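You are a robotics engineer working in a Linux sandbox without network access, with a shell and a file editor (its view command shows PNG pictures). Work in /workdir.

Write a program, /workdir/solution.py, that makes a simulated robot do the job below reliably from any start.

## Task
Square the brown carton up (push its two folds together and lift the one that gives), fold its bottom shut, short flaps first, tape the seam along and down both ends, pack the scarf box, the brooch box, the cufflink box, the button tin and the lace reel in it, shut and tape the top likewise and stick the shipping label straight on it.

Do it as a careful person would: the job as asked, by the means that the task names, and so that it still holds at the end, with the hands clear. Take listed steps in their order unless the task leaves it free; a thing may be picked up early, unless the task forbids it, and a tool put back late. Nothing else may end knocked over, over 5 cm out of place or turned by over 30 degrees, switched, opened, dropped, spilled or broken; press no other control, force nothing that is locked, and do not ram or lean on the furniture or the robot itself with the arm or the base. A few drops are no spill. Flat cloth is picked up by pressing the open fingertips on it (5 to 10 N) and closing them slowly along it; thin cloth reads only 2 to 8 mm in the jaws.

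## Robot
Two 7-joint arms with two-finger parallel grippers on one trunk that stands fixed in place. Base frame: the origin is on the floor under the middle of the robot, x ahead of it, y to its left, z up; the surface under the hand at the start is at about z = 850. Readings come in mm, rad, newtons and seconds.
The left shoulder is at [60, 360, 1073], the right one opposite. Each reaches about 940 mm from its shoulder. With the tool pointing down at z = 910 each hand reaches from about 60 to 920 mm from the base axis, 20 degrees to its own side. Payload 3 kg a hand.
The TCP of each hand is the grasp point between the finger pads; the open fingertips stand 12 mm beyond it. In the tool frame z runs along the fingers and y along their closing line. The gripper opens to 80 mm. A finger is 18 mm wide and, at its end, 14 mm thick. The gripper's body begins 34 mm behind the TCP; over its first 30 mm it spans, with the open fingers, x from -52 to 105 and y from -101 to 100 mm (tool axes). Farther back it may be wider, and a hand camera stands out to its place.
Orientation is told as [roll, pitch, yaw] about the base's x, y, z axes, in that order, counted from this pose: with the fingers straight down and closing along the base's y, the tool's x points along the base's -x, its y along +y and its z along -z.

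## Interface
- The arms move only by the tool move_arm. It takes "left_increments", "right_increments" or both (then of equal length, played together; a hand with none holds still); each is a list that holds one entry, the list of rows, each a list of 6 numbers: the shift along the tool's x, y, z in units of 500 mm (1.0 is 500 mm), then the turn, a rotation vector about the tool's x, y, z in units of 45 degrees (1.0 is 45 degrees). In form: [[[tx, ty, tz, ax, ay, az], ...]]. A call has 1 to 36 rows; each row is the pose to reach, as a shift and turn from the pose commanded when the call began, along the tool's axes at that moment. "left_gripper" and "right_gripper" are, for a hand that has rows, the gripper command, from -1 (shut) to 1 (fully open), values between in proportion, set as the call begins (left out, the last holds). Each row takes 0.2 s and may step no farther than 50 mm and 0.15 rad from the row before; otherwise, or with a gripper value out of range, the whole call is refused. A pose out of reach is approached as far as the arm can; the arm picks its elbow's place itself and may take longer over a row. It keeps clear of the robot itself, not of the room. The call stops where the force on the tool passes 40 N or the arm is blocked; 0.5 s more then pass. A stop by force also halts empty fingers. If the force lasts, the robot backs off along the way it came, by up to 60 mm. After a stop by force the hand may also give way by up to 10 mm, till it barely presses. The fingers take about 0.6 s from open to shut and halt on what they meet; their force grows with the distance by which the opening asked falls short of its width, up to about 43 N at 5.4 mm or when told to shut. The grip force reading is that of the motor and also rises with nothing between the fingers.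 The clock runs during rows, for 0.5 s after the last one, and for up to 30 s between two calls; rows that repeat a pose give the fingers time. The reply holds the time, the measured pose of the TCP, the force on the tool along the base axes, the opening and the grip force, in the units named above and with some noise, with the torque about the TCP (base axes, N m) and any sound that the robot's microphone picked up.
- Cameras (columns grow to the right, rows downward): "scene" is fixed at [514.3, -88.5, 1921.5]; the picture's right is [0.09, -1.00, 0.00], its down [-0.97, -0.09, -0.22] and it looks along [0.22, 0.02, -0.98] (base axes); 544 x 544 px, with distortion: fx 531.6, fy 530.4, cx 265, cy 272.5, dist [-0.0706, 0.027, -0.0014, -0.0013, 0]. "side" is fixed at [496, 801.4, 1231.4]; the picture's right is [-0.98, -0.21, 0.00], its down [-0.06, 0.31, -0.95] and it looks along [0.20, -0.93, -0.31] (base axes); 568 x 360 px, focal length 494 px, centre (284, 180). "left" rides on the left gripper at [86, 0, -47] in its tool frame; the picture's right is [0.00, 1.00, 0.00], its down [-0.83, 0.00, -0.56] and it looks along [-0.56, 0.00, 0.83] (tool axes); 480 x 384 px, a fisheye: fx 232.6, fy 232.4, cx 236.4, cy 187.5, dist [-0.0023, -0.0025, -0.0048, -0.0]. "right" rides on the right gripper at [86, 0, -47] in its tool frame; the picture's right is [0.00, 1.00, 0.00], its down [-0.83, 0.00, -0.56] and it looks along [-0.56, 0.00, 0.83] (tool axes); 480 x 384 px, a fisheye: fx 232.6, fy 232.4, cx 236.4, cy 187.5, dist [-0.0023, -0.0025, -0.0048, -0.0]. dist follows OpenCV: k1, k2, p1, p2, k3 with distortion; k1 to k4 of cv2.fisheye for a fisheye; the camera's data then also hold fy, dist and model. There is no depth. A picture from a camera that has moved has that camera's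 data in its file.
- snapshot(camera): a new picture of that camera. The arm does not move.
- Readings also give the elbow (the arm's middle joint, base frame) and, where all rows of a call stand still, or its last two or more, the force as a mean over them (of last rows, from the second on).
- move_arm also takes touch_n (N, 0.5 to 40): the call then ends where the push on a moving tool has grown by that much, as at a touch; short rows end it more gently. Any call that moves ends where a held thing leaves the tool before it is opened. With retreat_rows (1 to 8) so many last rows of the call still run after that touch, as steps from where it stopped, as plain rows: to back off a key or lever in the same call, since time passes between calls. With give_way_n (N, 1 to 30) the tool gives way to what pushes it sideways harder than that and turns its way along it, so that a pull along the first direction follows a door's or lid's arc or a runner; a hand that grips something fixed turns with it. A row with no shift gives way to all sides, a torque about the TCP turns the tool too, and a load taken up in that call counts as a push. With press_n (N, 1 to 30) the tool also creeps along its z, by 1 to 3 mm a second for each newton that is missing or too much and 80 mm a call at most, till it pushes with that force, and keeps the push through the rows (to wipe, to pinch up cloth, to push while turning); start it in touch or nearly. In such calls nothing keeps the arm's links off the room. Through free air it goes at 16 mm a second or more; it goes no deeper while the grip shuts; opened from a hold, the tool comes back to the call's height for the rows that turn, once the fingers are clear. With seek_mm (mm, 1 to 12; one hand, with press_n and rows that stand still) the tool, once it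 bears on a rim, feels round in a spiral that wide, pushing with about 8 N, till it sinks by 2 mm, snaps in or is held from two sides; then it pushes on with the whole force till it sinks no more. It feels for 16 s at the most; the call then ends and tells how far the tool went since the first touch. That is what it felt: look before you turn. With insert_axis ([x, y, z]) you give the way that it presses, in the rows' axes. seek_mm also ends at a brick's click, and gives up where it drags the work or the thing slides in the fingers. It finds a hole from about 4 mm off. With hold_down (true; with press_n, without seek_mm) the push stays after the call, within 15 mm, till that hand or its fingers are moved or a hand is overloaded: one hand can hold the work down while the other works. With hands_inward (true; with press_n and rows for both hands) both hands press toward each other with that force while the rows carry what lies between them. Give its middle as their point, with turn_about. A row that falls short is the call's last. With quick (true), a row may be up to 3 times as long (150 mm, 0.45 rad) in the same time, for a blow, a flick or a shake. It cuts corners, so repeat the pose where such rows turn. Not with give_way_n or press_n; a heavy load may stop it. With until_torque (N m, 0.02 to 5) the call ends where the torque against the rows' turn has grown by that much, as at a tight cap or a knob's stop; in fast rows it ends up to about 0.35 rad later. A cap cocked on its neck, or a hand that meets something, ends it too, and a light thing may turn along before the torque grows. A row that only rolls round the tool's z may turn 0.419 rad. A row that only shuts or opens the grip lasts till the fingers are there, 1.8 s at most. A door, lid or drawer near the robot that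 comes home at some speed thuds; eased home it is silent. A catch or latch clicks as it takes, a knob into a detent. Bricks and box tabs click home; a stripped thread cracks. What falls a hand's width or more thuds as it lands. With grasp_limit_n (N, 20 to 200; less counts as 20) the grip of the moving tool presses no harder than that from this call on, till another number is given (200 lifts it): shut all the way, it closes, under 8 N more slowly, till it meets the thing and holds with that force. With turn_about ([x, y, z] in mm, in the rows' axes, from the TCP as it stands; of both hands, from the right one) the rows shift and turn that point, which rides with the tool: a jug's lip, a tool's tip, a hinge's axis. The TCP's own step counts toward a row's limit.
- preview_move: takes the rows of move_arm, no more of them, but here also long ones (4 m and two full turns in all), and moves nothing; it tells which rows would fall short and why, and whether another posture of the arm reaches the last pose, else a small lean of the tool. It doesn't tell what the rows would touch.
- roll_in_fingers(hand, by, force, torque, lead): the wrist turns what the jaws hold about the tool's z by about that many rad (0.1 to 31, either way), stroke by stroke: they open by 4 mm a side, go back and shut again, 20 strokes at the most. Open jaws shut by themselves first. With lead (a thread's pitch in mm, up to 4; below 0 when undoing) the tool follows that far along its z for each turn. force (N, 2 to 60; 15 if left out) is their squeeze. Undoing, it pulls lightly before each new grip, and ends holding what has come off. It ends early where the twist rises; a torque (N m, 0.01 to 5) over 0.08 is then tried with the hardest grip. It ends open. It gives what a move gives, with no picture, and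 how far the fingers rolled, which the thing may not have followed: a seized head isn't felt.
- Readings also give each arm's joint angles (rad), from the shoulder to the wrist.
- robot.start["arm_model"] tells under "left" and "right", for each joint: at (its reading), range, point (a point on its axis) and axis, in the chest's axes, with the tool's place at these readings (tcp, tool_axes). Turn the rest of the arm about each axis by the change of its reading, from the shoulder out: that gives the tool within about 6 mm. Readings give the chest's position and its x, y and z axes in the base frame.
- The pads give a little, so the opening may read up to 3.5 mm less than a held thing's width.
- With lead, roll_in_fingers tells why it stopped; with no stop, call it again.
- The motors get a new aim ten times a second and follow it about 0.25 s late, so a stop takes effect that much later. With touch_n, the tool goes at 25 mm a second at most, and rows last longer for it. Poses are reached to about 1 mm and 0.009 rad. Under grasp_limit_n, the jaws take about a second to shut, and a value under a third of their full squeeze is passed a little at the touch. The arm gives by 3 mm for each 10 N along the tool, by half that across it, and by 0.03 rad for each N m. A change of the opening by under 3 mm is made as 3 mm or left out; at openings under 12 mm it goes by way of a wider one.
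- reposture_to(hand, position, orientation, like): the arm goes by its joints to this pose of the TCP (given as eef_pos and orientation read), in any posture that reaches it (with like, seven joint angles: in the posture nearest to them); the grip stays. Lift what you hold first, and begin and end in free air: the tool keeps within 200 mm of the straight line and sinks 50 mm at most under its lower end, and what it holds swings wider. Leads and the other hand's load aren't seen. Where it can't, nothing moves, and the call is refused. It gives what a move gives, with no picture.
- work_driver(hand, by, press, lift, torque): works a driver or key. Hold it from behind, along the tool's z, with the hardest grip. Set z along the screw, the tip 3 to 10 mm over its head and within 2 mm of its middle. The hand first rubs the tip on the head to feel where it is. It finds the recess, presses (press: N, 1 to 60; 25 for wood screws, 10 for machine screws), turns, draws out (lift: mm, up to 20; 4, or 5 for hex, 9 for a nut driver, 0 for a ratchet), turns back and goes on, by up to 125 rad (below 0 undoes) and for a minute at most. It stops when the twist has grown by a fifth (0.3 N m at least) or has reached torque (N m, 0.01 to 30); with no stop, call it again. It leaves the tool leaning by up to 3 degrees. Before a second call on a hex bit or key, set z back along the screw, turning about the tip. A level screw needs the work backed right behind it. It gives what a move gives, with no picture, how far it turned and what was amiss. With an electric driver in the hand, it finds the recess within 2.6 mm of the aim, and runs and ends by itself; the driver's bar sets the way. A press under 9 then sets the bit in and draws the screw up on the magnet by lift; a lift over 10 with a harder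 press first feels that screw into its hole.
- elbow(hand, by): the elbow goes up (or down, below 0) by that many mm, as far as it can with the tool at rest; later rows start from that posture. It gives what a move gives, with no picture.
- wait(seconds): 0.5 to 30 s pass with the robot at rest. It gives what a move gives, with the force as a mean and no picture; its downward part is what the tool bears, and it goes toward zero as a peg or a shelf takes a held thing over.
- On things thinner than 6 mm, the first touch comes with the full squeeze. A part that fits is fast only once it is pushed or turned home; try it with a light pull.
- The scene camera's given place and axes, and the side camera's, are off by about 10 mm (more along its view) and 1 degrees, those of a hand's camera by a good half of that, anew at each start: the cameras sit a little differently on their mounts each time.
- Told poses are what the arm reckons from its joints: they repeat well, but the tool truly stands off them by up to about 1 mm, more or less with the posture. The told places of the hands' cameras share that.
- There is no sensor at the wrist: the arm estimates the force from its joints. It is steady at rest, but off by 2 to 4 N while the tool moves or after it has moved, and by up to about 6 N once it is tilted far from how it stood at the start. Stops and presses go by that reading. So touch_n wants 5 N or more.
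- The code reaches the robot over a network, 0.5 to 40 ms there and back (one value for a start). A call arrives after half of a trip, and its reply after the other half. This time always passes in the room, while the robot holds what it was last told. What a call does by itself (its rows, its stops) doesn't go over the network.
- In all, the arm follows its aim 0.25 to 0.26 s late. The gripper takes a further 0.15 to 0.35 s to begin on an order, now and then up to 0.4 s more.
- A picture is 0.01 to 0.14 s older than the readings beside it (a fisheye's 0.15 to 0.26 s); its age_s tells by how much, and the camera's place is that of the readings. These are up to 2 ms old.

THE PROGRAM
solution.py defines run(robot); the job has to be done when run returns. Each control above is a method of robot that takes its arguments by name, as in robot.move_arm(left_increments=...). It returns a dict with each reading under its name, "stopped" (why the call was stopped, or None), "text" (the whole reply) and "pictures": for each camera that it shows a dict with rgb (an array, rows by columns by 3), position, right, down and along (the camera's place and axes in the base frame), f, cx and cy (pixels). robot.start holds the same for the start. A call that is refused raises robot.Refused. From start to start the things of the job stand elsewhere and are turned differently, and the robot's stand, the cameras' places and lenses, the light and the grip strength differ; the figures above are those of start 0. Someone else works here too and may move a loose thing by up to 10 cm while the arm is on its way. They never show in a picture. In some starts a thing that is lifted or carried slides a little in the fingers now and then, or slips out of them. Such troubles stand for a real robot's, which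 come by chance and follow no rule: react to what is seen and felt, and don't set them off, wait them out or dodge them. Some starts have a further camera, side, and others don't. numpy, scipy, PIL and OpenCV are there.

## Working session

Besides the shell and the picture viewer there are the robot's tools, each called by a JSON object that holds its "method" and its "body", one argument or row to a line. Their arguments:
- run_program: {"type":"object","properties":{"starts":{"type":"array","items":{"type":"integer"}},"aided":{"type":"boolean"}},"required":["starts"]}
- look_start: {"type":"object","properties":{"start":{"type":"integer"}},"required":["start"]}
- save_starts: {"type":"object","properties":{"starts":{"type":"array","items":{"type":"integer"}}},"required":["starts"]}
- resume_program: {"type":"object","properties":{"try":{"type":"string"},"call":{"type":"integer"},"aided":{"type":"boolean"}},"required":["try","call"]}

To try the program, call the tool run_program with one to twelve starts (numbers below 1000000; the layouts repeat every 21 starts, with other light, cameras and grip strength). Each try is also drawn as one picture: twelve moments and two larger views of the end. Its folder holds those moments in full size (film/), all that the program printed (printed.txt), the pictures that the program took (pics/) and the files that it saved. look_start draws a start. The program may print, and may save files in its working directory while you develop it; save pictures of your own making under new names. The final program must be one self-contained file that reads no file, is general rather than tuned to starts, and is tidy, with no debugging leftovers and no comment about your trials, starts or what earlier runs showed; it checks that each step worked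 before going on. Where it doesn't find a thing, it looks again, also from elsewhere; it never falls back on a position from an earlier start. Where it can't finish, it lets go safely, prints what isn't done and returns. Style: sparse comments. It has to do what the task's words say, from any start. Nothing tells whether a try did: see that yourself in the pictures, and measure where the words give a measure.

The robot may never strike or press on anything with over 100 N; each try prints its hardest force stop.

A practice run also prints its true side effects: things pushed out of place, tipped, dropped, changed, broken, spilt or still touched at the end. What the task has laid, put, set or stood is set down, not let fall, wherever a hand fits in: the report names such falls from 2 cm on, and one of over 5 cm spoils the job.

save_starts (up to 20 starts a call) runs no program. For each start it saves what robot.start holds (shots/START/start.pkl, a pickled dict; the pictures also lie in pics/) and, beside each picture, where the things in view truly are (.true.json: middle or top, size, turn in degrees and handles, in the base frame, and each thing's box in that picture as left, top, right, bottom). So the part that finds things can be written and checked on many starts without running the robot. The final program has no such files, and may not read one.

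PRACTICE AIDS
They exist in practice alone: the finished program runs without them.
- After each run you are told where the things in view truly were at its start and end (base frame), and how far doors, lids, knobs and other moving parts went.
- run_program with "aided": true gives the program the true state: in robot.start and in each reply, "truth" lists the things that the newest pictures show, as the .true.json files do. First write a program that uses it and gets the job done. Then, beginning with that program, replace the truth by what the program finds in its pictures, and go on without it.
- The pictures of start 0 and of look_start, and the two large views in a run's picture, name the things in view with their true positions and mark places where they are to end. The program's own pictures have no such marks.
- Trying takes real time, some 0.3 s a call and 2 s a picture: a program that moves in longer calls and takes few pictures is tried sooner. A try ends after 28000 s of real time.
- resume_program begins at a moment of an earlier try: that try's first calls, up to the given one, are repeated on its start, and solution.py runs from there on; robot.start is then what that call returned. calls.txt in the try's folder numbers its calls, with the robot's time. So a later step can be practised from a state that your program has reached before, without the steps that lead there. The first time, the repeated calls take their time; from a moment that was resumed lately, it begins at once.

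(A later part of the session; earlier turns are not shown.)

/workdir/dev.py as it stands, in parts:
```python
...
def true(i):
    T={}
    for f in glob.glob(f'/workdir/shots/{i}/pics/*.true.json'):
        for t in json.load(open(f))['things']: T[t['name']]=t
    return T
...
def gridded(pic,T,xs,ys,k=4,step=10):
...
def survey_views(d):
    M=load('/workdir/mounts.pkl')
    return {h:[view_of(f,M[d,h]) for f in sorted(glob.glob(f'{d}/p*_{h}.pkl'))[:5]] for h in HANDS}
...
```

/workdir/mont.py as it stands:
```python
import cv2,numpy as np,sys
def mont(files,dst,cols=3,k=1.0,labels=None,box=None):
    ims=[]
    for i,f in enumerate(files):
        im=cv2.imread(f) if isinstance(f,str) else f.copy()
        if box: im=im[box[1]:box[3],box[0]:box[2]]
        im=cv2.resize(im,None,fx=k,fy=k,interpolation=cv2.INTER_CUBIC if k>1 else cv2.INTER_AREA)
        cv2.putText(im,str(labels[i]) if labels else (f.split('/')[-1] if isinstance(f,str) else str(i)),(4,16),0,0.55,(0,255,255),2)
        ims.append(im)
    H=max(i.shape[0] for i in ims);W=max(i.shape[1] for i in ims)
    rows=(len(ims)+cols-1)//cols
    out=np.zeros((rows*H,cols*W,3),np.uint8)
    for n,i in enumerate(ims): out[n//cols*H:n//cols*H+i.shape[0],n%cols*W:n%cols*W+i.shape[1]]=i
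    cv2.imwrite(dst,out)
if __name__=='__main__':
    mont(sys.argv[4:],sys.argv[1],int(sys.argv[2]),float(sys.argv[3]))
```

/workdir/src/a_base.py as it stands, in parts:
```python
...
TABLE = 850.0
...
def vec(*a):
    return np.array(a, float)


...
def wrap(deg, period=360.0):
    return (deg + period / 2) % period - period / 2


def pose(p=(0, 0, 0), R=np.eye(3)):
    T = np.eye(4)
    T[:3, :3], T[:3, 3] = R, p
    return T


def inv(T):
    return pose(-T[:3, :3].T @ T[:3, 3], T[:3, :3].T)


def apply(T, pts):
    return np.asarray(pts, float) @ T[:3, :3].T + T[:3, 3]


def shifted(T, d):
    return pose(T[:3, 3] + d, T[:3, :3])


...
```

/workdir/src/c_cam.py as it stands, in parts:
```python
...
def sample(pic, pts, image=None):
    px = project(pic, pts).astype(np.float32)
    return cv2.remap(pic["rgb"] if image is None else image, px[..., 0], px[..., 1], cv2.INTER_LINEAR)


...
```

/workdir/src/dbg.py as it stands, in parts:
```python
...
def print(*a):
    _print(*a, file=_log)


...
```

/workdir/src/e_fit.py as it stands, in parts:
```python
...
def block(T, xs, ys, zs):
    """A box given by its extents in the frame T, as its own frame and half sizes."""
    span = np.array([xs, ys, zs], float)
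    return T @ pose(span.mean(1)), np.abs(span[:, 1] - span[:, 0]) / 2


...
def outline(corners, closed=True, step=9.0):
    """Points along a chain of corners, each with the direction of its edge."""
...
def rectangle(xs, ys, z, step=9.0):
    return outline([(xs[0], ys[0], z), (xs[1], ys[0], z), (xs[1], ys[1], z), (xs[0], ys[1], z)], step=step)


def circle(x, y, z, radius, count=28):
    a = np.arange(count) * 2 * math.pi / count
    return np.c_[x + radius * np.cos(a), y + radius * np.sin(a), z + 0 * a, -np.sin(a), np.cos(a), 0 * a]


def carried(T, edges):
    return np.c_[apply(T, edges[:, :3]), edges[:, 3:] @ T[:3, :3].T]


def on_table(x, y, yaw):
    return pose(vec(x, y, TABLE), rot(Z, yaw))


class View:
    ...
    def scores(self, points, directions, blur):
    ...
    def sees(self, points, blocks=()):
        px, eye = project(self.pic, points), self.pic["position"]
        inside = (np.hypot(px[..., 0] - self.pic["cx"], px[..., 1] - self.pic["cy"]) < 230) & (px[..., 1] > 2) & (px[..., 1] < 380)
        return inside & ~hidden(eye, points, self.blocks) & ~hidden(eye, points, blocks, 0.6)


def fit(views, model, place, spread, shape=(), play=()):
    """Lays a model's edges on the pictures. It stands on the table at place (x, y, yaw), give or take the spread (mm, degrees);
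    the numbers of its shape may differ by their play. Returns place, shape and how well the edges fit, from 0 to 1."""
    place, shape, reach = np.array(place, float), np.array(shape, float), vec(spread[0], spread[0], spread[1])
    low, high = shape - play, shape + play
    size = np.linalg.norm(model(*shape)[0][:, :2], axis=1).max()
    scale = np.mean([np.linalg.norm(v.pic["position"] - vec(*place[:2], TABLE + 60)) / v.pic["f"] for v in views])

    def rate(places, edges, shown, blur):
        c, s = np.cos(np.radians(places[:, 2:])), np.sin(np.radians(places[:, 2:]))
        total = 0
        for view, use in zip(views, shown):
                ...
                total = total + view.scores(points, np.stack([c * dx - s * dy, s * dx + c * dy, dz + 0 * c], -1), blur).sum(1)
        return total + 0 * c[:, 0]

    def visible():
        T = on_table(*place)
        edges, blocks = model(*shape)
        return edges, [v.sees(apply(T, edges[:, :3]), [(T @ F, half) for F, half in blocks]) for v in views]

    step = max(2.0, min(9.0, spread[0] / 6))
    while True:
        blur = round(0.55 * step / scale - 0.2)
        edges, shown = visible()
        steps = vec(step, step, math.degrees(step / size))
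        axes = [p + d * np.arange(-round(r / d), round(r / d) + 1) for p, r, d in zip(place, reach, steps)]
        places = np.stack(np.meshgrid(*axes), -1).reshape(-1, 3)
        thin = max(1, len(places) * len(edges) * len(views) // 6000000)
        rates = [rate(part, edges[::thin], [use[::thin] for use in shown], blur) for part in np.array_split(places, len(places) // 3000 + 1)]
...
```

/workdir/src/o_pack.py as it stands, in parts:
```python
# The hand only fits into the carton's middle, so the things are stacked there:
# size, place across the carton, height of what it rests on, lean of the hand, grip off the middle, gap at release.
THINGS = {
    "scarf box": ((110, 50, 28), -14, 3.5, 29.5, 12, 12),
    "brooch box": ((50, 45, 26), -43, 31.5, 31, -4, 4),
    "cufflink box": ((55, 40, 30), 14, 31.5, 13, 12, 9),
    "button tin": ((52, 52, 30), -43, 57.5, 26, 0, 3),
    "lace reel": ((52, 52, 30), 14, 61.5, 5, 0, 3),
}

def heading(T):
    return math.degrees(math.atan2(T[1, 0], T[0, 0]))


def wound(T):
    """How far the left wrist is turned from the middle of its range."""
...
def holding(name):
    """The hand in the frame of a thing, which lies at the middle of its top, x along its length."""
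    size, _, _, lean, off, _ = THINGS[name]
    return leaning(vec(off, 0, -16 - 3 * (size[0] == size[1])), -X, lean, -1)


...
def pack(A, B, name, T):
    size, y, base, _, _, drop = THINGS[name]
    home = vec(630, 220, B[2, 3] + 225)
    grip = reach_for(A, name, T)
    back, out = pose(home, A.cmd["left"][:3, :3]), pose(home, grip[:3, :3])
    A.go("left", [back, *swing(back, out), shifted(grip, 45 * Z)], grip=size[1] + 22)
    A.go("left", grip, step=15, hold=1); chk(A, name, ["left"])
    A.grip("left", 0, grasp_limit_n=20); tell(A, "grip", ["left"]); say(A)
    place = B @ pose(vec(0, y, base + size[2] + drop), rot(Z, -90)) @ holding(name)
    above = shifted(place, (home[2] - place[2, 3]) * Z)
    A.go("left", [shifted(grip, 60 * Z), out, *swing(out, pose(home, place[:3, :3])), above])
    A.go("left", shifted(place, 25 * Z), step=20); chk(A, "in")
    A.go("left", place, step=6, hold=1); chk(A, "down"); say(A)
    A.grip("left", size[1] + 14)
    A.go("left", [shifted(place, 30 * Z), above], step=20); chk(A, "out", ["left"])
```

View /workdir/v/a.png

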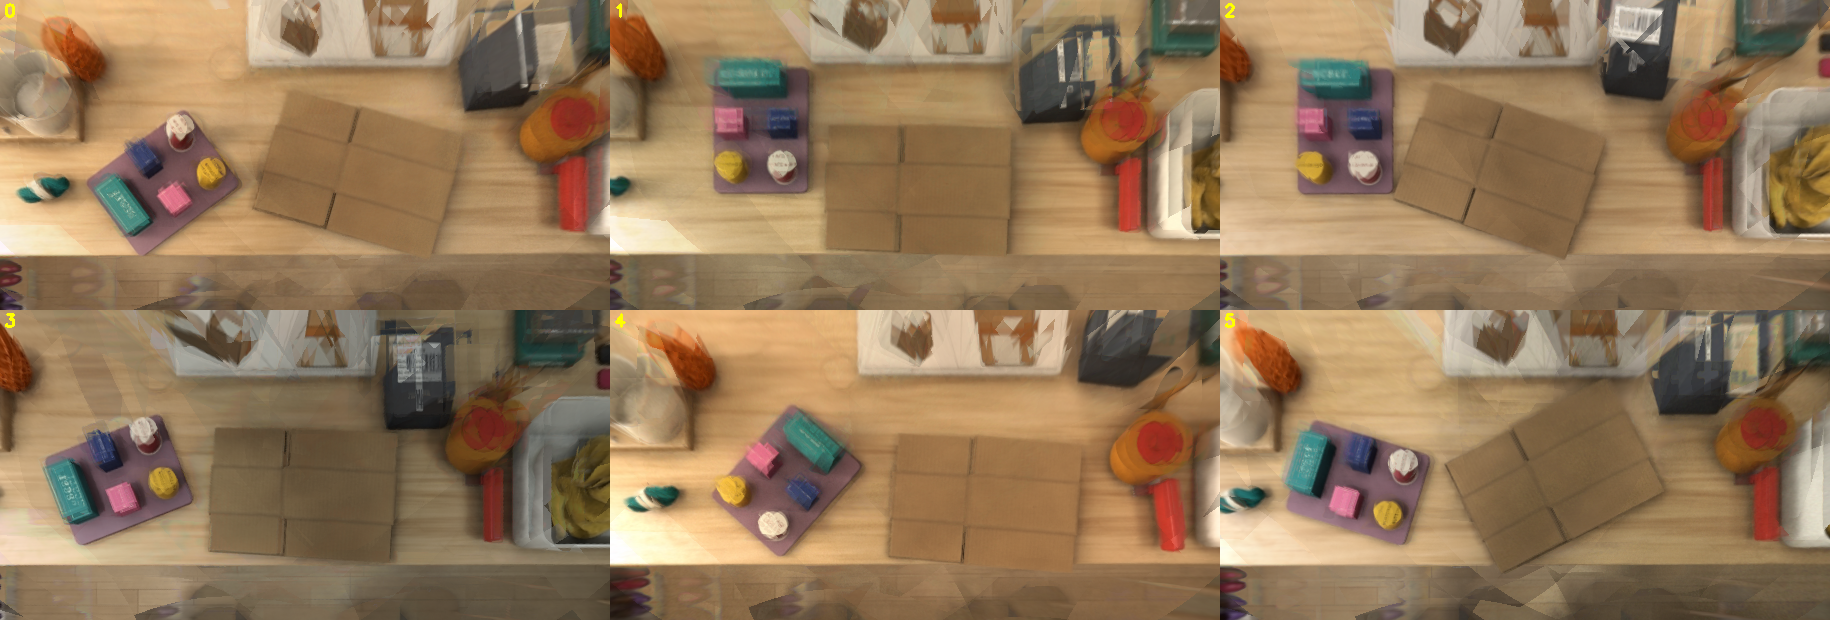

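```bash
cd /workdir && cat > t14.py <<'E'
exec(open('dev.py').read())
ims=[]
def tframe(t,dyaw=0): return on_table(*t['centre'][:2],t['yaw']+dyaw)
for d,n in (('runs/063_start1',1),('runs/063_start3',3)):
    V=survey_views(d);T=true(n)
    F=tframe(T['brown carton'])
    ims.append(gridded(V['right'][2].pic,shifted(F,9*Z),(-140,290),(-150,150),2,20))
    print([ (k,t.get('centre'),t.get('size'),t.get('yaw')) for k,t in T.items() if 'carton' not in k])
mont(ims,'v/a.png',2,1)
E
python3 t14.py
```

```text
[('scarf box', [646.0, 304.0, 872.0], [110.0, 50.0, 28.0], 36.0), ('brooch box', [657.0, 207.0, 871.0], [50.0, 45.0, 26.0], 36.0), ('cufflink box', [735.0, 264.0, 873.0], [55.0, 40.0, 30.0], 36.0), ('button tin', [706.0, 140.0, 873.0], [52.0, 52.0, 30.0], 36.0), ('lace reel', [784.0, 197.0, 873.0], [52.0, 52.0, 30.0], 36.0), ('shipping label', [871.0, -428.0, 925.0], [76.0, 114.0, 0.0], -84.0)]
[('scarf box', [782.0, 151.0, 872.0], [110.0, 50.0, 28.0], -132.0), ('brooch box', [751.0, 243.0, 871.0], [50.0, 45.0, 26.0], -132.0), ('cufflink box', [686.0, 172.0, 873.0], [55.0, 40.0, 30.0], -132.0), ('button tin', [689.0, 299.0, 873.0], [52.0, 52.0, 30.0], -132.0), ('lace reel', [625.0, 227.0, 873.0], [52.0, 52.0, 30.0], -132.0), ('shipping label', [938.0, -438.0, 925.0], [76.0, 114.0, 0.0], -97.0)]
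```

View /workdir/v/a.png

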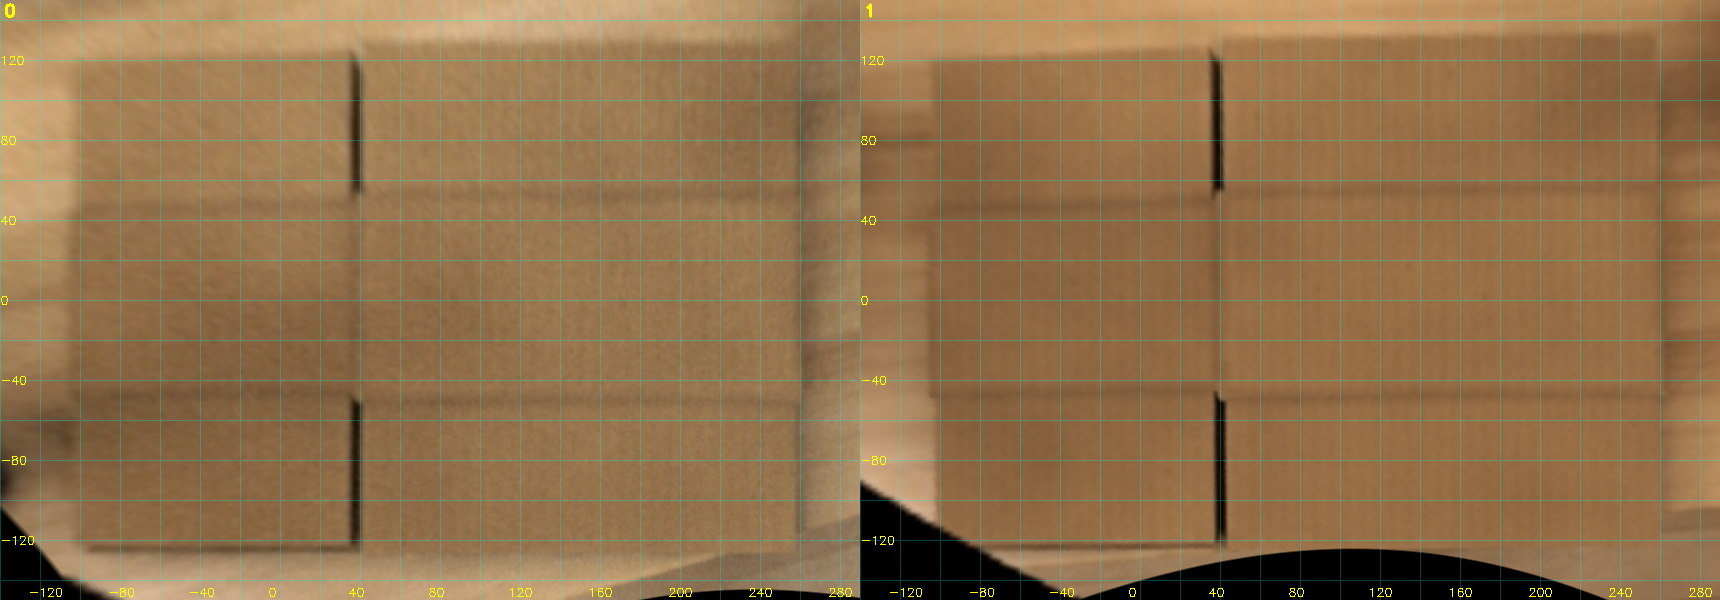

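```bash
cd /workdir && cat > src/f_find.py <<'E'


def heading(T):
    return math.degrees(math.atan2(T[1, 0], T[0, 0]))


def spot(T):
    return vec(T[0, 3], T[1, 3], heading(T))


def likeness(view, colour):
    """How much each pixel has that colour, whatever the light."""
    image = np.log(cv2.GaussianBlur(view.pic["rgb"].astype(np.float32), (0, 0), 1) + 12)
    off = image - np.log(vec(*colour) + 12).astype(np.float32)
    shade = off.mean(2, keepdims=True)
    return np.exp(-((off - shade) ** 2).sum(2) / 0.06 - (shade[..., 0] / 0.8) ** 4)


def patches(views, colour, height, radius, middle, reach, count=1):
    """The places within reach of the middle where a patch of that colour and radius lies at that height, best first."""
    cell = 4.0
    xs, ys = (c + np.arange(-r - 40, r + 41, cell) for c, r in zip(middle, np.broadcast_to(reach, 2)))
    points = np.stack([*np.meshgrid(xs, ys), np.full((len(ys), len(xs)), TABLE + height)], -1)
    shown = [v.sees(points) for v in views]
    share = sum(sample(v.pic, points, likeness(v, colour)) * s for v, s in zip(views, shown)) / (sum(shown) + 0.3)
    rate = cv2.GaussianBlur(share, (0, 0), 0.5 * radius / cell) - 0.7 * cv2.GaussianBlur(share, (0, 0), 1.5 * radius / cell)
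    rate, points = rate[10:-10, 10:-10], points[10:-10, 10:-10]
    peaks = rate == cv2.dilate(rate, np.ones((13, 13)))
    return [(points[peaks][i, :2], rate[peaks][i]) for i in np.argsort(-rate[peaks])[:count]]


def rigid(edges, *blocks):
    return lambda: (edges, blocks)


def find_edge(views):
    """The x of the table's front edge."""
    edge = rigid(outline([(0, -500, 0), (0, 500, 0)], False, 16))
    place, _, score = fit(views, edge, (550, 0, 0), ((110, 0), 3))
    return place[0], score


def flat_edges():
    parts = [outline([(40, -125.7, 10), (259, -125.7, 7), (259, 125.7, 7), (40, 125.7, 10)], False),
             outline([(40, -121.6, 10), (-107, -123, 6), (-107, 123, 6), (40, 121.6, 10)], False)]
    parts += [outline([(u, 53 * side, 10), (u, 121 * side, 10)], False, 4) for u in (37.5, 42.5) for side in (1, -1)]
    return carried(pose(-75 * X), np.vstack(parts))


def find_flat(views, near, spread):
    """The frame of the flat carton's lower long wall, x towards the fold that lifts."""
    place, _, score = fit(views, rigid(flat_edges()), spot(near @ pose(75 * X)), spread)
    return on_table(*place) @ pose(-75 * X), score
E
python3 - <<'E'
import re
s=open('/workdir/src/e_fit.py').read()
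s=s.replace("vec(spread[0], spread[0], spread[1])","vec(*np.broadcast_to(spread[0], 2), spread[1])").replace("min(9.0, spread[0] / 6)","min(9.0, reach[0] / 6)")
open('/workdir/src/e_fit.py','w').write(s)
s=open('/workdir/src/o_pack.py').read()
s=s.replace('''def heading(T):
    return math.degrees(math.atan2(T[1, 0], T[0, 0]))


''','')
open('/workdir/src/o_pack.py','w').write(s)
E
cat > t14.py <<'E'
exec(open('dev.py').read())
import time
def tframe(t,dyaw=0): return on_table(*t['centre'][:2],t['yaw']+dyaw)
for d in sorted(glob.glob('runs/063_*')):
    n=int(d.split('start')[1])
    V=survey_views(d);T=true(n);vs=V['left']+V['right']
    t=time.process_time();e=find_edge(vs);t1=time.process_time()
    F,s=find_flat(V['right'],on_table(720,-50,-90),((130,190),45));t2=time.process_time()
    print(n,'edge',np.array(e),'flat',spot(inv(tframe(T['brown carton']))@F),round(s,2),'time %.1f %.1f'%(t1-t,t2-t1))
E
python3 t14.py
```

```text
1 edge [551.41   0.52] flat [-0.86 -0.17 -0.02] 0.42 time 0.5 0.9
10 edge [551.69   0.46] flat [-1.15  1.49 -0.34] 0.43 time 0.3 0.8
15 edge [551.69   0.55] flat [ 0.21 -0.02 -0.53] 0.4 time 0.2 0.8Traceback (most recent call last):
  File "/workdir/t14.py", line 9, in <module>
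    print(n,'edge',np.array(e),'flat',spot(inv(tframe(T['brown carton']))@F),round(s,2),'time %.1f %.1f'%(t1-t,t2-t1))
                                                      ~^^^^^^^^^^^^^^^^
KeyError: 'brown carton'
```

```bash
cd /workdir && cat >> dev.py <<'E'
def tframe(t,dyaw=0): return on_table(*t['centre'][:2],t['yaw']+dyaw)
def truths(vs,n=None):
    T={} if n is None else true(n)
    for v in vs:
        for t in v.truth or []: T[t['name']]=t
    return T
E
cat > t14.py <<'E'
exec(open('dev.py').read())
import time
for d in sorted(glob.glob('runs/063_*')):
    n=int(d.split('start')[1])
    V=survey_views(d);vs=V['left']+V['right'];T=truths(vs,n)
    t=time.process_time();e=find_edge(vs);t1=time.process_time()
    F,s=find_flat(V['right'],on_table(720,-50,-90),((130,190),45));t2=time.process_time()
    print(n,'edge',np.array(e),'flat',spot(inv(tframe(T['brown carton']))@F) if 'brown carton' in T else spot(F),round(s,2),'time %.1f %.1f'%(t1-t,t2-t1), [k for k in T if 'carton' not in k][5:])
    for name,h,r in (('scarf box',36,25),('brooch box',34,22),('cufflink box',38,20),('button tin',38,22),('lace reel',38,22)):
        c=np.array(T[name]['centre'],float)+Z*T[name]['size'][2]/2
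        g=np.stack(np.meshgrid(np.arange(-15,16,3.),np.arange(-15,16,3.),[0]),-1)[:,:,0]+c
        print('   ',name,[np.median(sample(v.pic,g).reshape(-1,3),0).astype(int).tolist() for v in V['left'][::2]])
E
python3 t14.py
```

```text
1 edge [551.41   0.52] flat [-0.86 -0.17 -0.02] 0.42 time 0.5 0.9 ['shipping label', 'order board']
    scarf box [[89, 147, 135], [68, 138, 126], [85, 141, 128]]
    brooch box [[236, 122, 145], [222, 110, 133], [222, 114, 136]]
    cufflink box [[67, 72, 109], [58, 65, 105], [62, 68, 104]]
    button tin [[231, 176, 53], [194, 145, 41], [218, 165, 49]]
    lace reel [[249, 227, 194], [234, 209, 176], [236, 214, 182]]
10 edge [551.69   0.46] flat [-1.15  1.49 -0.34] 0.43 time 0.2 0.8 ['shipping label', 'order board', 'label feeder', 'red tape gun']
    scarf box [[62, 131, 120], [60, 118, 108], [62, 121, 112]]
    brooch box [[207, 115, 137], [195, 107, 128], [184, 99, 120]]
    cufflink box [[58, 68, 100], [55, 65, 95], [47, 57, 89]]
    button tin [[220, 179, 56], [199, 161, 47], [197, 160, 50]]
    lace reel [[226, 220, 190], [201, 194, 167], [203, 195, 169]]
15 edge [551.69   0.55] flat [ 0.21 -0.02 -0.53] 0.4 time 0.2 0.8 ['shipping label', 'red tape gun', 'order board']
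    scarf box [[68, 136, 129], [48, 44, 39], [69, 130, 124]]
    brooch box [[212, 112, 140], [194, 102, 129], [196, 118, 137]]
    cufflink box [[67, 74, 107], [54, 62, 97], [51, 59, 97]]
    button tin [[215, 170, 57], [193, 152, 48], [209, 166, 56]]
    lace reel [[229, 214, 191], [210, 196, 176], [214, 200, 179]]
19 edge [550.56   0.56] flat [-0.77  0.38  0.15] 0.4 time 0.2 0.8 ['shipping label', 'red tape gun', 'order board', 'label feeder']
    scarf box [[66, 137, 136], [59, 128, 126], [80, 151, 149]]
    brooch box [[209, 113, 144], [193, 101, 132], [219, 120, 152]]
    cufflink box [[51, 62, 104], [46, 58, 102], [59, 69, 111]]
    button tin [[204, 163, 53], [190, 152, 48], [206, 164, 54]]
    lace reel [[210, 198, 179], [205, 195, 177], [215, 204, 184]]
3 edge [552.25   0.43] flat [-0.19  1.32  0.47] 0.43 time 0.2 0.9 ['shipping label', 'order board', 'red tape gun']
    scarf box [[81, 144, 125], [72, 117, 101], [73, 132, 115]]
    brooch box [[241, 124, 145], [225, 113, 134], [239, 122, 143]]
    cufflink box [[67, 74, 110], [53, 60, 95], [63, 70, 107]]
    button tin [[252, 197, 63], [234, 179, 52], [248, 191, 63]]
    lace reel [[254, 243, 206], [241, 218, 182], [254, 236, 198]]
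4 edge [550.84   0.53] flat [-0.55  0.04  0.06] 0.47 time 0.2 0.9 ['shipping label', 'order board', 'red tape gun']
    scarf box [[68, 132, 128], [89, 156, 149], [80, 146, 143]]
    brooch box [[206, 112, 142], [239, 127, 164], [227, 126, 158]]
    cufflink box [[53, 63, 103], [69, 79, 121], [59, 70, 114]]
    button tin [[201, 161, 53], [231, 185, 60], [220, 177, 64]]
    lace reel [[211, 200, 181], [201, 190, 173], [230, 219, 198]]
```

```bash
cd /workdir && cat > t15.py <<'E'
exec(open('dev.py').read())
ims=[]
for d,n in (('runs/063_start15',15),('runs/063_start19',19)):
    V=survey_views(d);T=truths(V['left']+V['right'],n)
    print(T['red tape gun'],T['shipping label'],T.get('label feeder'))
    G=tframe(T['red tape gun'])
    for k,z in ((3,58),(0,40)):
        ims.append(gridded(V['right'][k].pic,shifted(G,z*Z),(-170,170),(-90,90),2.5,10))
mont(ims,'v/a.png',2,1)
E
python3 t15.py
```

```text
{'name': 'red tape gun', 'centre': [751.0, -395.0, 879.0], 'size': [307.0, 125.0, 58.0], 'yaw': 0.0, 'tilt': 0, 'foot_top_z': [850.0, 908.0], 'handles': [[657.0, -412.0, 879.0]]} {'name': 'shipping label', 'centre': [894.0, -270.0, 925.0], 'size': [76.0, 114.0, 0.0], 'yaw': -98.0, 'tilt': 0, 'foot_top_z': [924.0, 926.0]} None
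{'name': 'red tape gun', 'centre': [751.0, -395.0, 879.0], 'size': [307.0, 125.0, 58.0], 'yaw': 0.0, 'tilt': 0, 'foot_top_z': [850.0, 908.0], 'handles': [[657.0, -412.0, 879.0]]} {'name': 'shipping label', 'centre': [852.0, -272.0, 925.0], 'size': [76.0, 114.0, 0.0], 'yaw': -89.0, 'tilt': 0, 'foot_top_z': [924.0, 926.0]} {'name': 'label feeder', 'centre': [878.0, -271.0, 887.0], 'size': [120.0, 118.0, 75.0], 'yaw': -89.0, 'tilt': 0, 'foot_top_z': [850.0, 925.0]}
```

View /workdir/v/a.png

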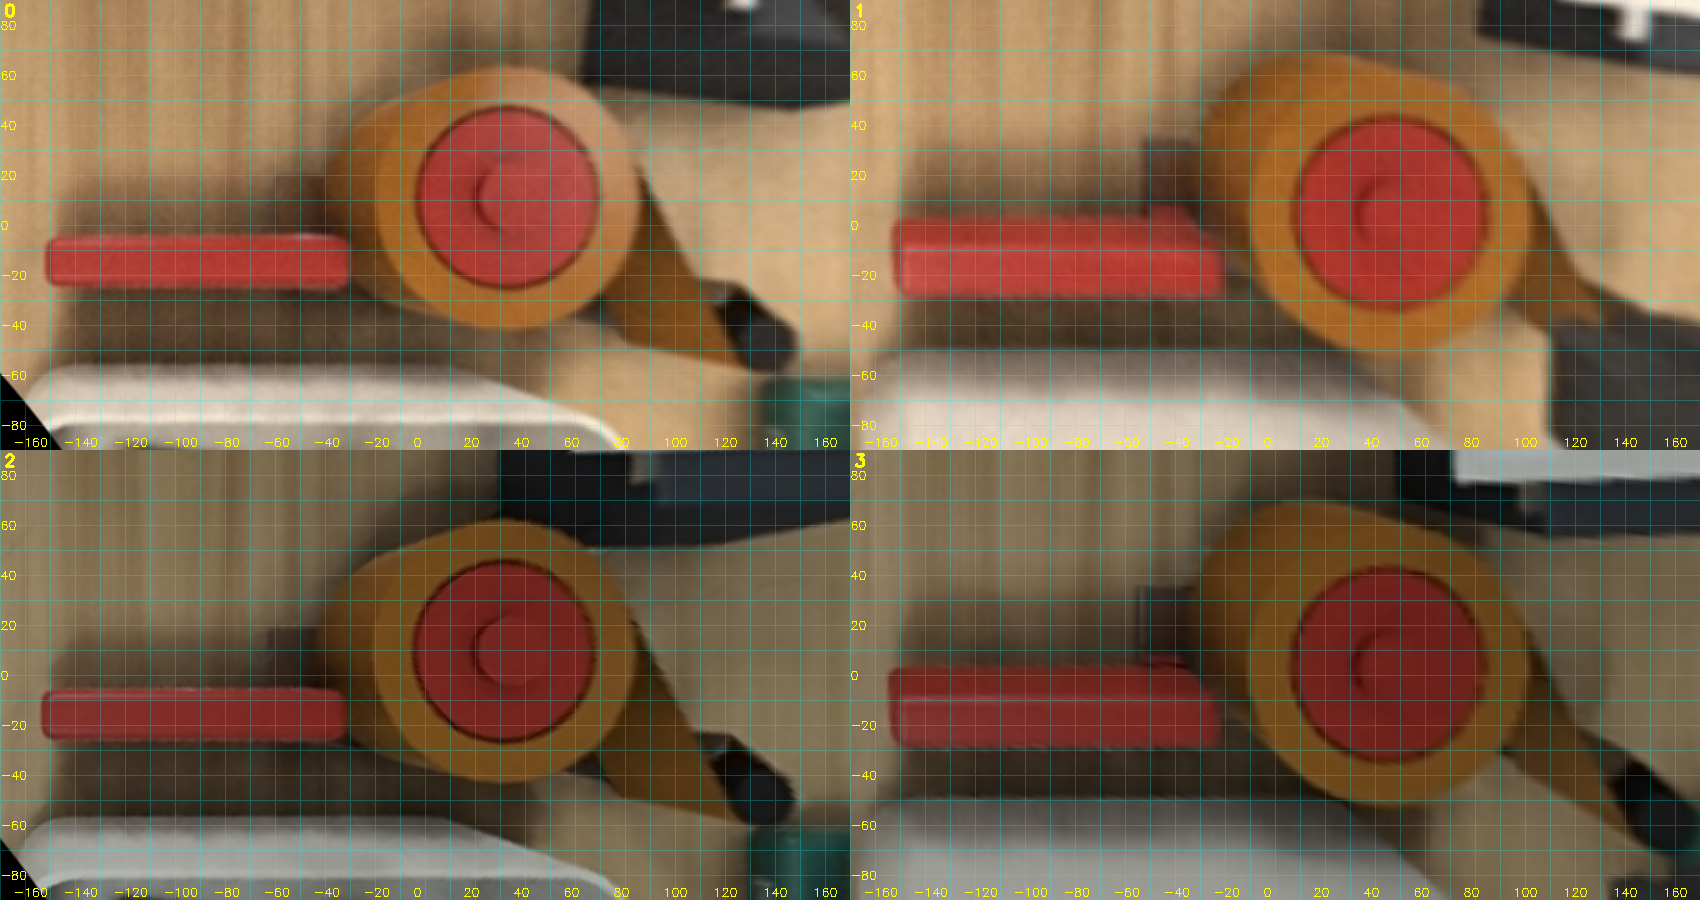

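```bash
cd /workdir && cat > t15.py <<'E'
exec(open('dev.py').read())
from scipy.optimize import minimize
def rate(vs,T,edges,blocks=(),blur=0):
    s=n=0
    for v in vs:
        E=carried(T,edges);ok=v.sees(E[:,:3],[(T@F,h) for F,h in blocks])
        if ok.any(): s+=v.scores(E[ok][None,:,:3],E[ok][None,:,3:],blur).sum();n+=ok.sum()
    return s/max(n,1)
D=[]
for d in sorted(glob.glob('runs/063_*')):
    n=int(d.split('start')[1]);V=survey_views(d);T=truths(V['left']+V['right'],n);D.append((V,T))
def opt(name,f,x0,hand='right',dy=0):
    def c(x,b): return -sum(rate(V[hand],tframe(T[name],dy),f(*x),(),b) for V,T in D if name in T)/sum(name in T for V,T in D)
    x=np.array(x0,float)
    for b in (1,0): x=minimize(c,x,args=(b,),method='Nelder-Mead',options=dict(initial_simplex=np.vstack([x,x+2*np.eye(len(x))]),xatol=.1,fatol=1e-4)).x
    print(name,x,-c(x,0))
opt('red tape gun',lambda x,y,z,r:circle(x,y,z,r),(36,8,54,37))
opt('red tape gun',lambda x,y,z,r:circle(x,y,z,r),(36,8,54,53))
opt('red tape gun',lambda a,b,c,d,z:rectangle((a,b),(c,d),z),(-152,-31,-27,-5,44))
opt('red tape gun',lambda d,z:outline([(-150,d,z),(-60,d,z)],False),(-5,14))
opt('shipping label',lambda a,b,c,d,z:rectangle((a,b),(c,d),z),(-57,57,-38,38,75),dy=90)
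opt('scarf box',lambda a,b,c,d,z:rectangle((a,b),(c,d),z),(-55,55,-25,25,36),'left')
opt('brooch box',lambda a,b,c,d,z:rectangle((a,b),(c,d),z),(-25,25,-22,22,34),'left')
opt('cufflink box',lambda a,b,c,d,z:rectangle((a,b),(c,d),z),(-27,27,-20,20,38),'left')
opt('button tin',lambda x,y,z,r:circle(x,y,z,r),(0,0,38,26),'left')
opt('lace reel',lambda x,y,z,r:circle(x,y,z,r),(0,0,38,26),'left')
opt('brooch box',lambda a,b,c,d,z:rectangle((a,b),(c,d),z),(-50,140,-135,120,8),'left')
ims=[]
for V,T in D[:3]:
    ims.append(gridded(V['left'][2].pic,shifted(tframe(T['brooch box']),8*Z),(-100,170),(-160,170),2,10))
mont(ims,'v/a.png',3,1)
E
python3 t15.py
```

```text
red tape gun [36.51  9.82 52.94 38.3 ] 0.5634675757255463
red tape gun [35.91  9.87 53.16 53.53] 0.45424478009306535
red tape gun [-149.03  -22.68  -28.46   -6.14   40.57] 0.4879727787164979
red tape gun [-6.48 15.27] 0.5546328100579381
shipping label [-58.96  58.68 -38.72  38.73  74.76] 0.6642485015835148
scarf box [-55.54  53.48 -24.62  24.88  33.86] 0.5544931121850498
brooch box [-25.09  24.39 -22.78  21.99  32.05] 0.6117618475707812
cufflink box [-27.01  25.7  -19.05  15.43  35.15] 0.4652685495020687
button tin [-0.28 -0.3  35.78 25.47] 0.553174811841804
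lace reel [-0.59  0.1  35.94 26.56] 0.6280217848278228
brooch box [ -48.91  143.69 -126.81  125.92    3.41] 0.4033825240099771
```

View /workdir/v/a.png

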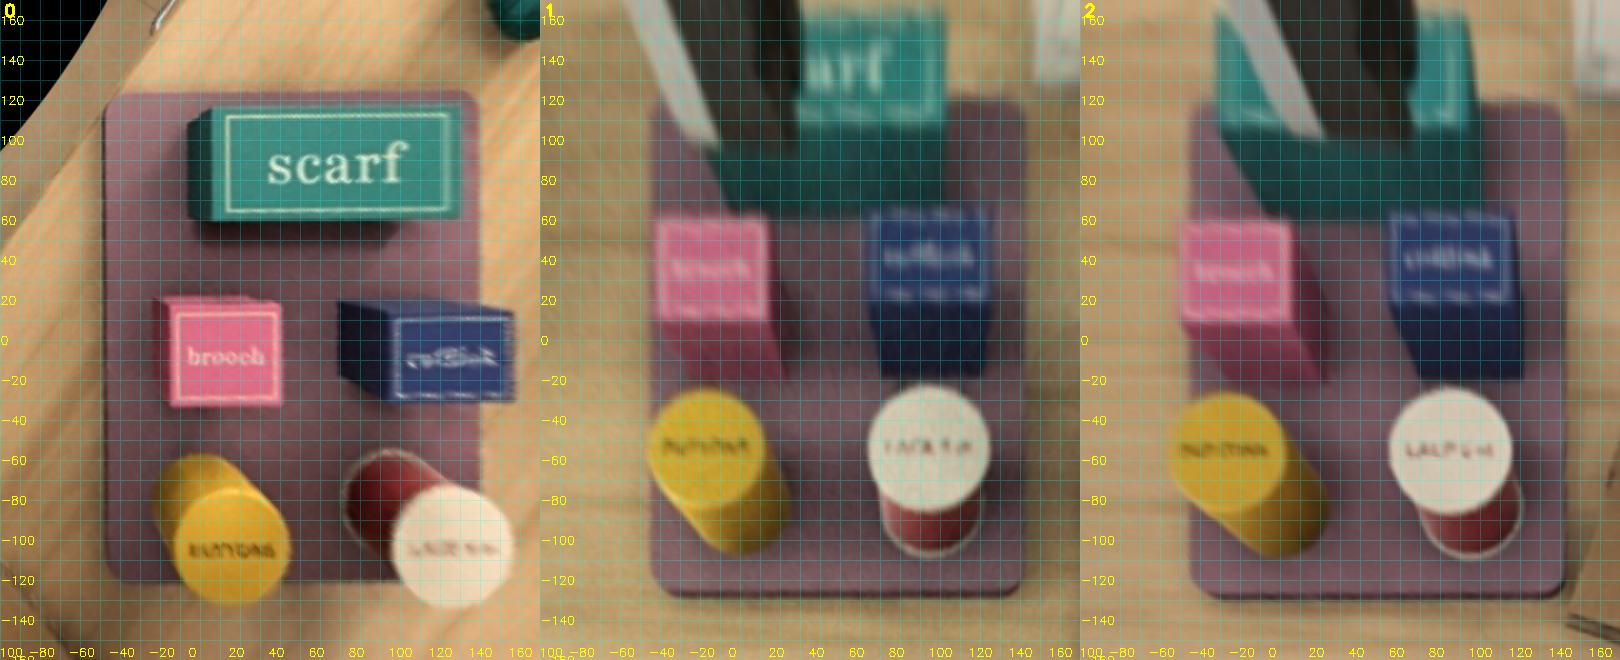

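```bash
cd /workdir && cat >> src/f_find.py <<'E'


def find_mat(views):
    """The corners of the mat that the things lie on."""
    (middle, _), = patches(views, (125, 88, 105), 5, 110, (740, 230), (180, 200))
    corners = [(-95, -126, 5), (95, -126, 5), (95, 126, 5), (-95, 126, 5)]
    place, _, score = fit(views, rigid(outline(corners)), (*middle, 0), (45, 90))
    return apply(on_table(*place), corners), score


def find_gun(views, near=(780, -440), reach=(140, 180)):
    edges = np.vstack([circle(36.2, 9.8, 53, 38.3), circle(36.2, 9.8, 53, 53.5),
                       outline([(-40, -6.3, 41), (-151, -6.3, 41), (-151, -28, 41), (-40, -28, 41)], False, 5)])
    hub, found = pose(vec(36, 10, 0)), []
    for middle, _ in patches(views, (175, 52, 45), 53, 38, near, reach, 2):
        place, _, score = fit(views, rigid(carried(inv(hub), edges)), (*middle, 0), (20, 40))
        found.append((on_table(*place) @ inv(hub), score))
    return max(found, key=lambda f: f[1])


def find_label(views, near=(910, -350), reach=(130, 150)):
    """The label on its feeder, x along its length and away from the robot."""
    found = []
    for middle, _ in patches(views, (205, 200, 192), 75, 40, near, reach, 3):
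        place, _, score = fit(views, rigid(rectangle((-58, 58), (-38.5, 38.5), 75, 6)), (*middle, 0), (40, 25))
        found.append((shifted(on_table(*place), 75 * Z), score))
    return max(found, key=lambda f: f[1])


def solid(size, base):
    """The edges and the body of a box or, if it is as long as wide, of a drum."""
    x, y, top = size[0] / 2, size[1] / 2, base + size[2]
    if x == y:
        return rigid(np.vstack([circle(0, 0, top, x), circle(0, 0, base, x, 14)]), block(pose(), (-22, 22), (-22, 22), (base - 1, top - 1)))
    posts = [outline([(a, b, base), (a, b, top)], False) for a in (-x, x) for b in (-y, y)]
    return rigid(np.vstack([rectangle((-x, x), (-y, y), top, 5), rectangle((-x, x), (-y, y), base), *posts]),
                 block(pose(), (-x, x), (-y, y), (base, top)))


def find_thing(views, name, near, reach, base=7):
    """The middle of a thing's top, x along its length."""
    size, colour = THINGS[name][:2]
    found = []
    for middle, share in patches(views, colour, base + size[2], size[1] / 2, near, reach, 3):
        if share > 0.04:
            place, _, score = fit(views, solid(size, base), (*middle, 0), (12 + (size[0] - size[1]) / 2, 90 * (size[0] != size[1])))
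            found.append((shifted(on_table(*place), (base + size[2] + 1) * Z), score, share))
    return max(found, key=lambda f: f[1] * f[2] ** 0.5, default=(None, 0, 0))
E
python3 - <<'E'
s=open('/workdir/src/o_pack.py').read()
s=s.replace('''# size, place across''','''# size, colour, place across''')
for a,c in (('(110, 50, 28)','(68, 134, 125)'),('(50, 45, 26)','(212, 113, 138)'),('(55, 40, 30)','(57, 66, 104)')):
    s=s.replace(a+',',a+', '+c+',')
s=s.replace('"button tin": ((52, 52, 30),','"button tin": ((52, 52, 30), (212, 166, 54),').replace('"lace reel": ((52, 52, 30),','"lace reel": ((52, 52, 30), (220, 207, 183),')
s=s.replace("size, _, _, lean, off, _ = THINGS[name]","size, _, _, _, lean, off, _ = THINGS[name]").replace("size, y, base, _, _, drop = THINGS[name]","size, _, y, base, _, _, drop = THINGS[name]")
open('/workdir/src/o_pack.py','w').write(s)
E
cat > t14.py <<'E'
exec(open('dev.py').read())
import time
def err(T,t,dy=0,per=360):
    e=spot(inv(tframe(t,dy))@T);e[2]=wrap(e[2],per);return e
for d in sorted(glob.glob('runs/063_*')):
    n=int(d.split('start')[1])
    V=survey_views(d);vs=V['left']+V['right'];T=truths(vs,n)
    t=time.process_time();M,s=find_mat(V['left']);G,sg=find_gun(V['right']);L,sl=find_label(V['right']);t1=time.process_time()
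    print(n,'mat',apply(inv(tframe(T['brooch box'])),M.mean(0))[:2],round(s,2),'gun',err(G,T['red tape gun']) if 'red tape gun' in T else spot(G),round(sg,2),'label',err(L,T['shipping label'],90),round(sl,2),'%.1fs'%(t1-t))
    for sub in (V['left'],V['left'][4:],V['left'][1:2]):
        t=time.process_time();o=''
        for name in THINGS:
            P,s,sh=find_thing(sub,name,M.mean(0)[:2],220)
            e=err(P,T[name],0,180)
            o+=' %s %.1f %.1f %.0f (%.2f %.2f)'%(name[:3],e[0],e[1],e[2]*('box' in name),s,sh)
        print('   ',o,'%.1fs'%(time.process_time()-t))
E
python3 t14.py
```

```text
1 mat [46.86  0.14] 0.42 gun [ 751.08 -542.52   -0.5 ] 0.5 label [-0.86  1.35 -0.38] 0.66 2.9s
     sca -0.6 0.8 1 (0.53 0.42) bro -0.1 0.5 1 (0.54 0.51) cuf -0.6 1.3 -0 (0.43 0.47) but 0.5 1.4 -0 (0.53 0.59) lac -1.2 1.7 -0 (0.57 0.54) 3.4s
     sca -1.0 1.0 0 (0.52 0.36) bro -0.5 0.4 1 (0.59 0.42) cuf -0.8 1.0 -1 (0.49 0.40) but 0.3 1.2 -0 (0.59 0.49) lac -1.5 1.3 -0 (0.62 0.45) 0.7s
     sca -0.8 1.3 1 (0.53 0.39) bro -0.2 0.9 1 (0.54 0.44) cuf -0.3 1.0 0 (0.40 0.41) but 1.2 2.7 -0 (0.53 0.48) lac -0.8 2.6 -0 (0.64 0.44) 0.6s
10 mat [49.06 -0.59] 0.43 gun [-0.73 -0.35 -0.38] 0.52 label [-0.9  -1.29 -0.19] 0.73 2.9s
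     sca 0.7 0.0 -0 (0.50 0.49) bro 0.8 0.3 1 (0.50 0.57) cuf 0.3 0.3 0 (0.41 0.52) but 0.3 0.2 -0 (0.51 0.61) lac 0.3 0.2 -0 (0.64 0.59) 2.8s
     sca 0.2 0.5 -0 (0.50 0.39) bro 0.5 -13.7 -3 (0.26 0.30) cuf 0.2 0.3 1 (0.40 0.41) but 0.3 -0.1 -0 (0.52 0.52) lac 0.6 -0.1 -0 (0.67 0.48) 0.6s
     sca 0.7 0.5 -0 (0.50 0.40) bro 0.2 0.3 -0 (0.55 0.48) cuf 1.7 0.7 0 (0.43 0.43) but 0.1 0.2 -0 (0.53 0.52) lac 0.1 0.2 -0 (0.69 0.50) 0.7s
15 mat [46.62 -1.81] 0.44 gun [0.19 0.09 0.13] 0.52 label [-0.51  0.01  0.28] 0.65 3.2s
     sca -1.8 -1.2 -0 (0.52 0.50) bro -0.7 -1.2 0 (0.48 0.57) cuf -1.0 -0.8 0 (0.45 0.54) but -0.4 -1.3 -0 (0.53 0.63) lac -0.4 -1.1 -0 (0.66 0.59) 2.7s
     sca 77.5 -49.8 88 (0.30 0.44) bro 1.1 -45.9 0 (0.19 0.26) cuf -1.4 -0.5 0 (0.48 0.44) but 0.1 -1.6 -0 (0.50 0.51) lac -0.1 -1.3 -0 (0.69 0.47) 0.5s
     sca -1.3 -1.2 0 (0.56 0.41) bro -1.1 -1.5 0 (0.55 0.46) cuf -0.5 -0.4 1 (0.42 0.44) but -0.9 -1.3 -0 (0.62 0.54) lac -1.1 -1.1 -0 (0.70 0.47) 0.6s
19 mat [48.66 -0.95] 0.42 gun [-0.67  0.17  0.  ] 0.55 label [-1.83  0.03  0.4 ] 0.71 3.2s
     sca -0.8 0.2 1 (0.58 0.51) bro -0.8 -1.0 0 (0.53 0.54) cuf -0.8 0.2 0 (0.49 0.55) but -0.7 -0.5 -0 (0.59 0.63) lac -1.8 -0.6 -0 (0.60 0.55) 3.0s
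     sca -0.8 0.1 1 (0.64 0.43) bro -1.2 -1.2 0 (0.54 0.43) cuf -0.1 0.8 1 (0.54 0.46) but -0.7 -0.5 -0 (0.61 0.52) lac -1.9 -0.8 -0 (0.65 0.45) 0.7s
     sca -0.7 0.1 1 (0.54 0.39) bro -1.1 -0.9 0 (0.53 0.46) cuf -0.6 0.9 0 (0.48 0.44) but -0.8 0.1 -0 (0.57 0.52) lac -1.5 0.1 -0 (0.68 0.47) 0.5s
3 mat [47.89  0.99] 0.38 gun [ 1.49  0.39 -0.23] 0.57 label [0.37 0.38 0.33] 0.65 2.6s
     sca -1.3 2.2 1 (0.42 0.46) bro -1.2 0.2 0 (0.44 0.53) cuf -2.3 0.8 1 (0.34 0.45) but -0.6 0.3 -0 (0.48 0.59) lac -1.0 0.7 -0 (0.58 0.53) 3.1s
     sca -0.9 2.4 1 (0.45 0.36) bro -0.7 -0.2 1 (0.47 0.42) cuf -2.0 -0.1 1 (0.39 0.39) but -0.5 0.2 -0 (0.50 0.52) lac -0.6 0.7 -0 (0.66 0.42) 0.6s
     sca -0.1 2.6 1 (0.38 0.40) bro -0.9 1.1 0 (0.50 0.42) cuf -1.9 2.4 1 (0.30 0.40) but -0.3 1.0 -0 (0.57 0.50) lac -0.2 1.4 -0 (0.65 0.44) 0.6s
4 mat [47.12 -2.02] 0.43 gun [ 0.14  0.5  -0.13] 0.47 label [-0.33  0.92  0.  ] 0.66 2.7s
     sca -1.0 -1.0 -0 (0.51 0.48) bro -0.6 -1.8 -1 (0.52 0.53) cuf -0.9 -1.5 -0 (0.45 0.54) but -0.6 -1.5 0 (0.56 0.57) lac -1.5 -1.2 0 (0.55 0.53) 2.9s
     sca -0.6 -0.9 -0 (0.60 0.41) bro -0.4 -2.3 0 (0.62 0.43) cuf -0.1 -1.2 -1 (0.52 0.46) but -0.2 -2.1 0 (0.61 0.46) lac -1.2 -2.1 0 (0.66 0.43) 0.6s
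     sca -1.0 -0.1 -0 (0.56 0.35) bro -0.2 -1.0 0 (0.58 0.44) cuf -0.7 0.7 -1 (0.42 0.46) but -0.4 -0.6 0 (0.61 0.53) lac -2.0 -0.3 0 (0.67 0.45) 0.6s
```

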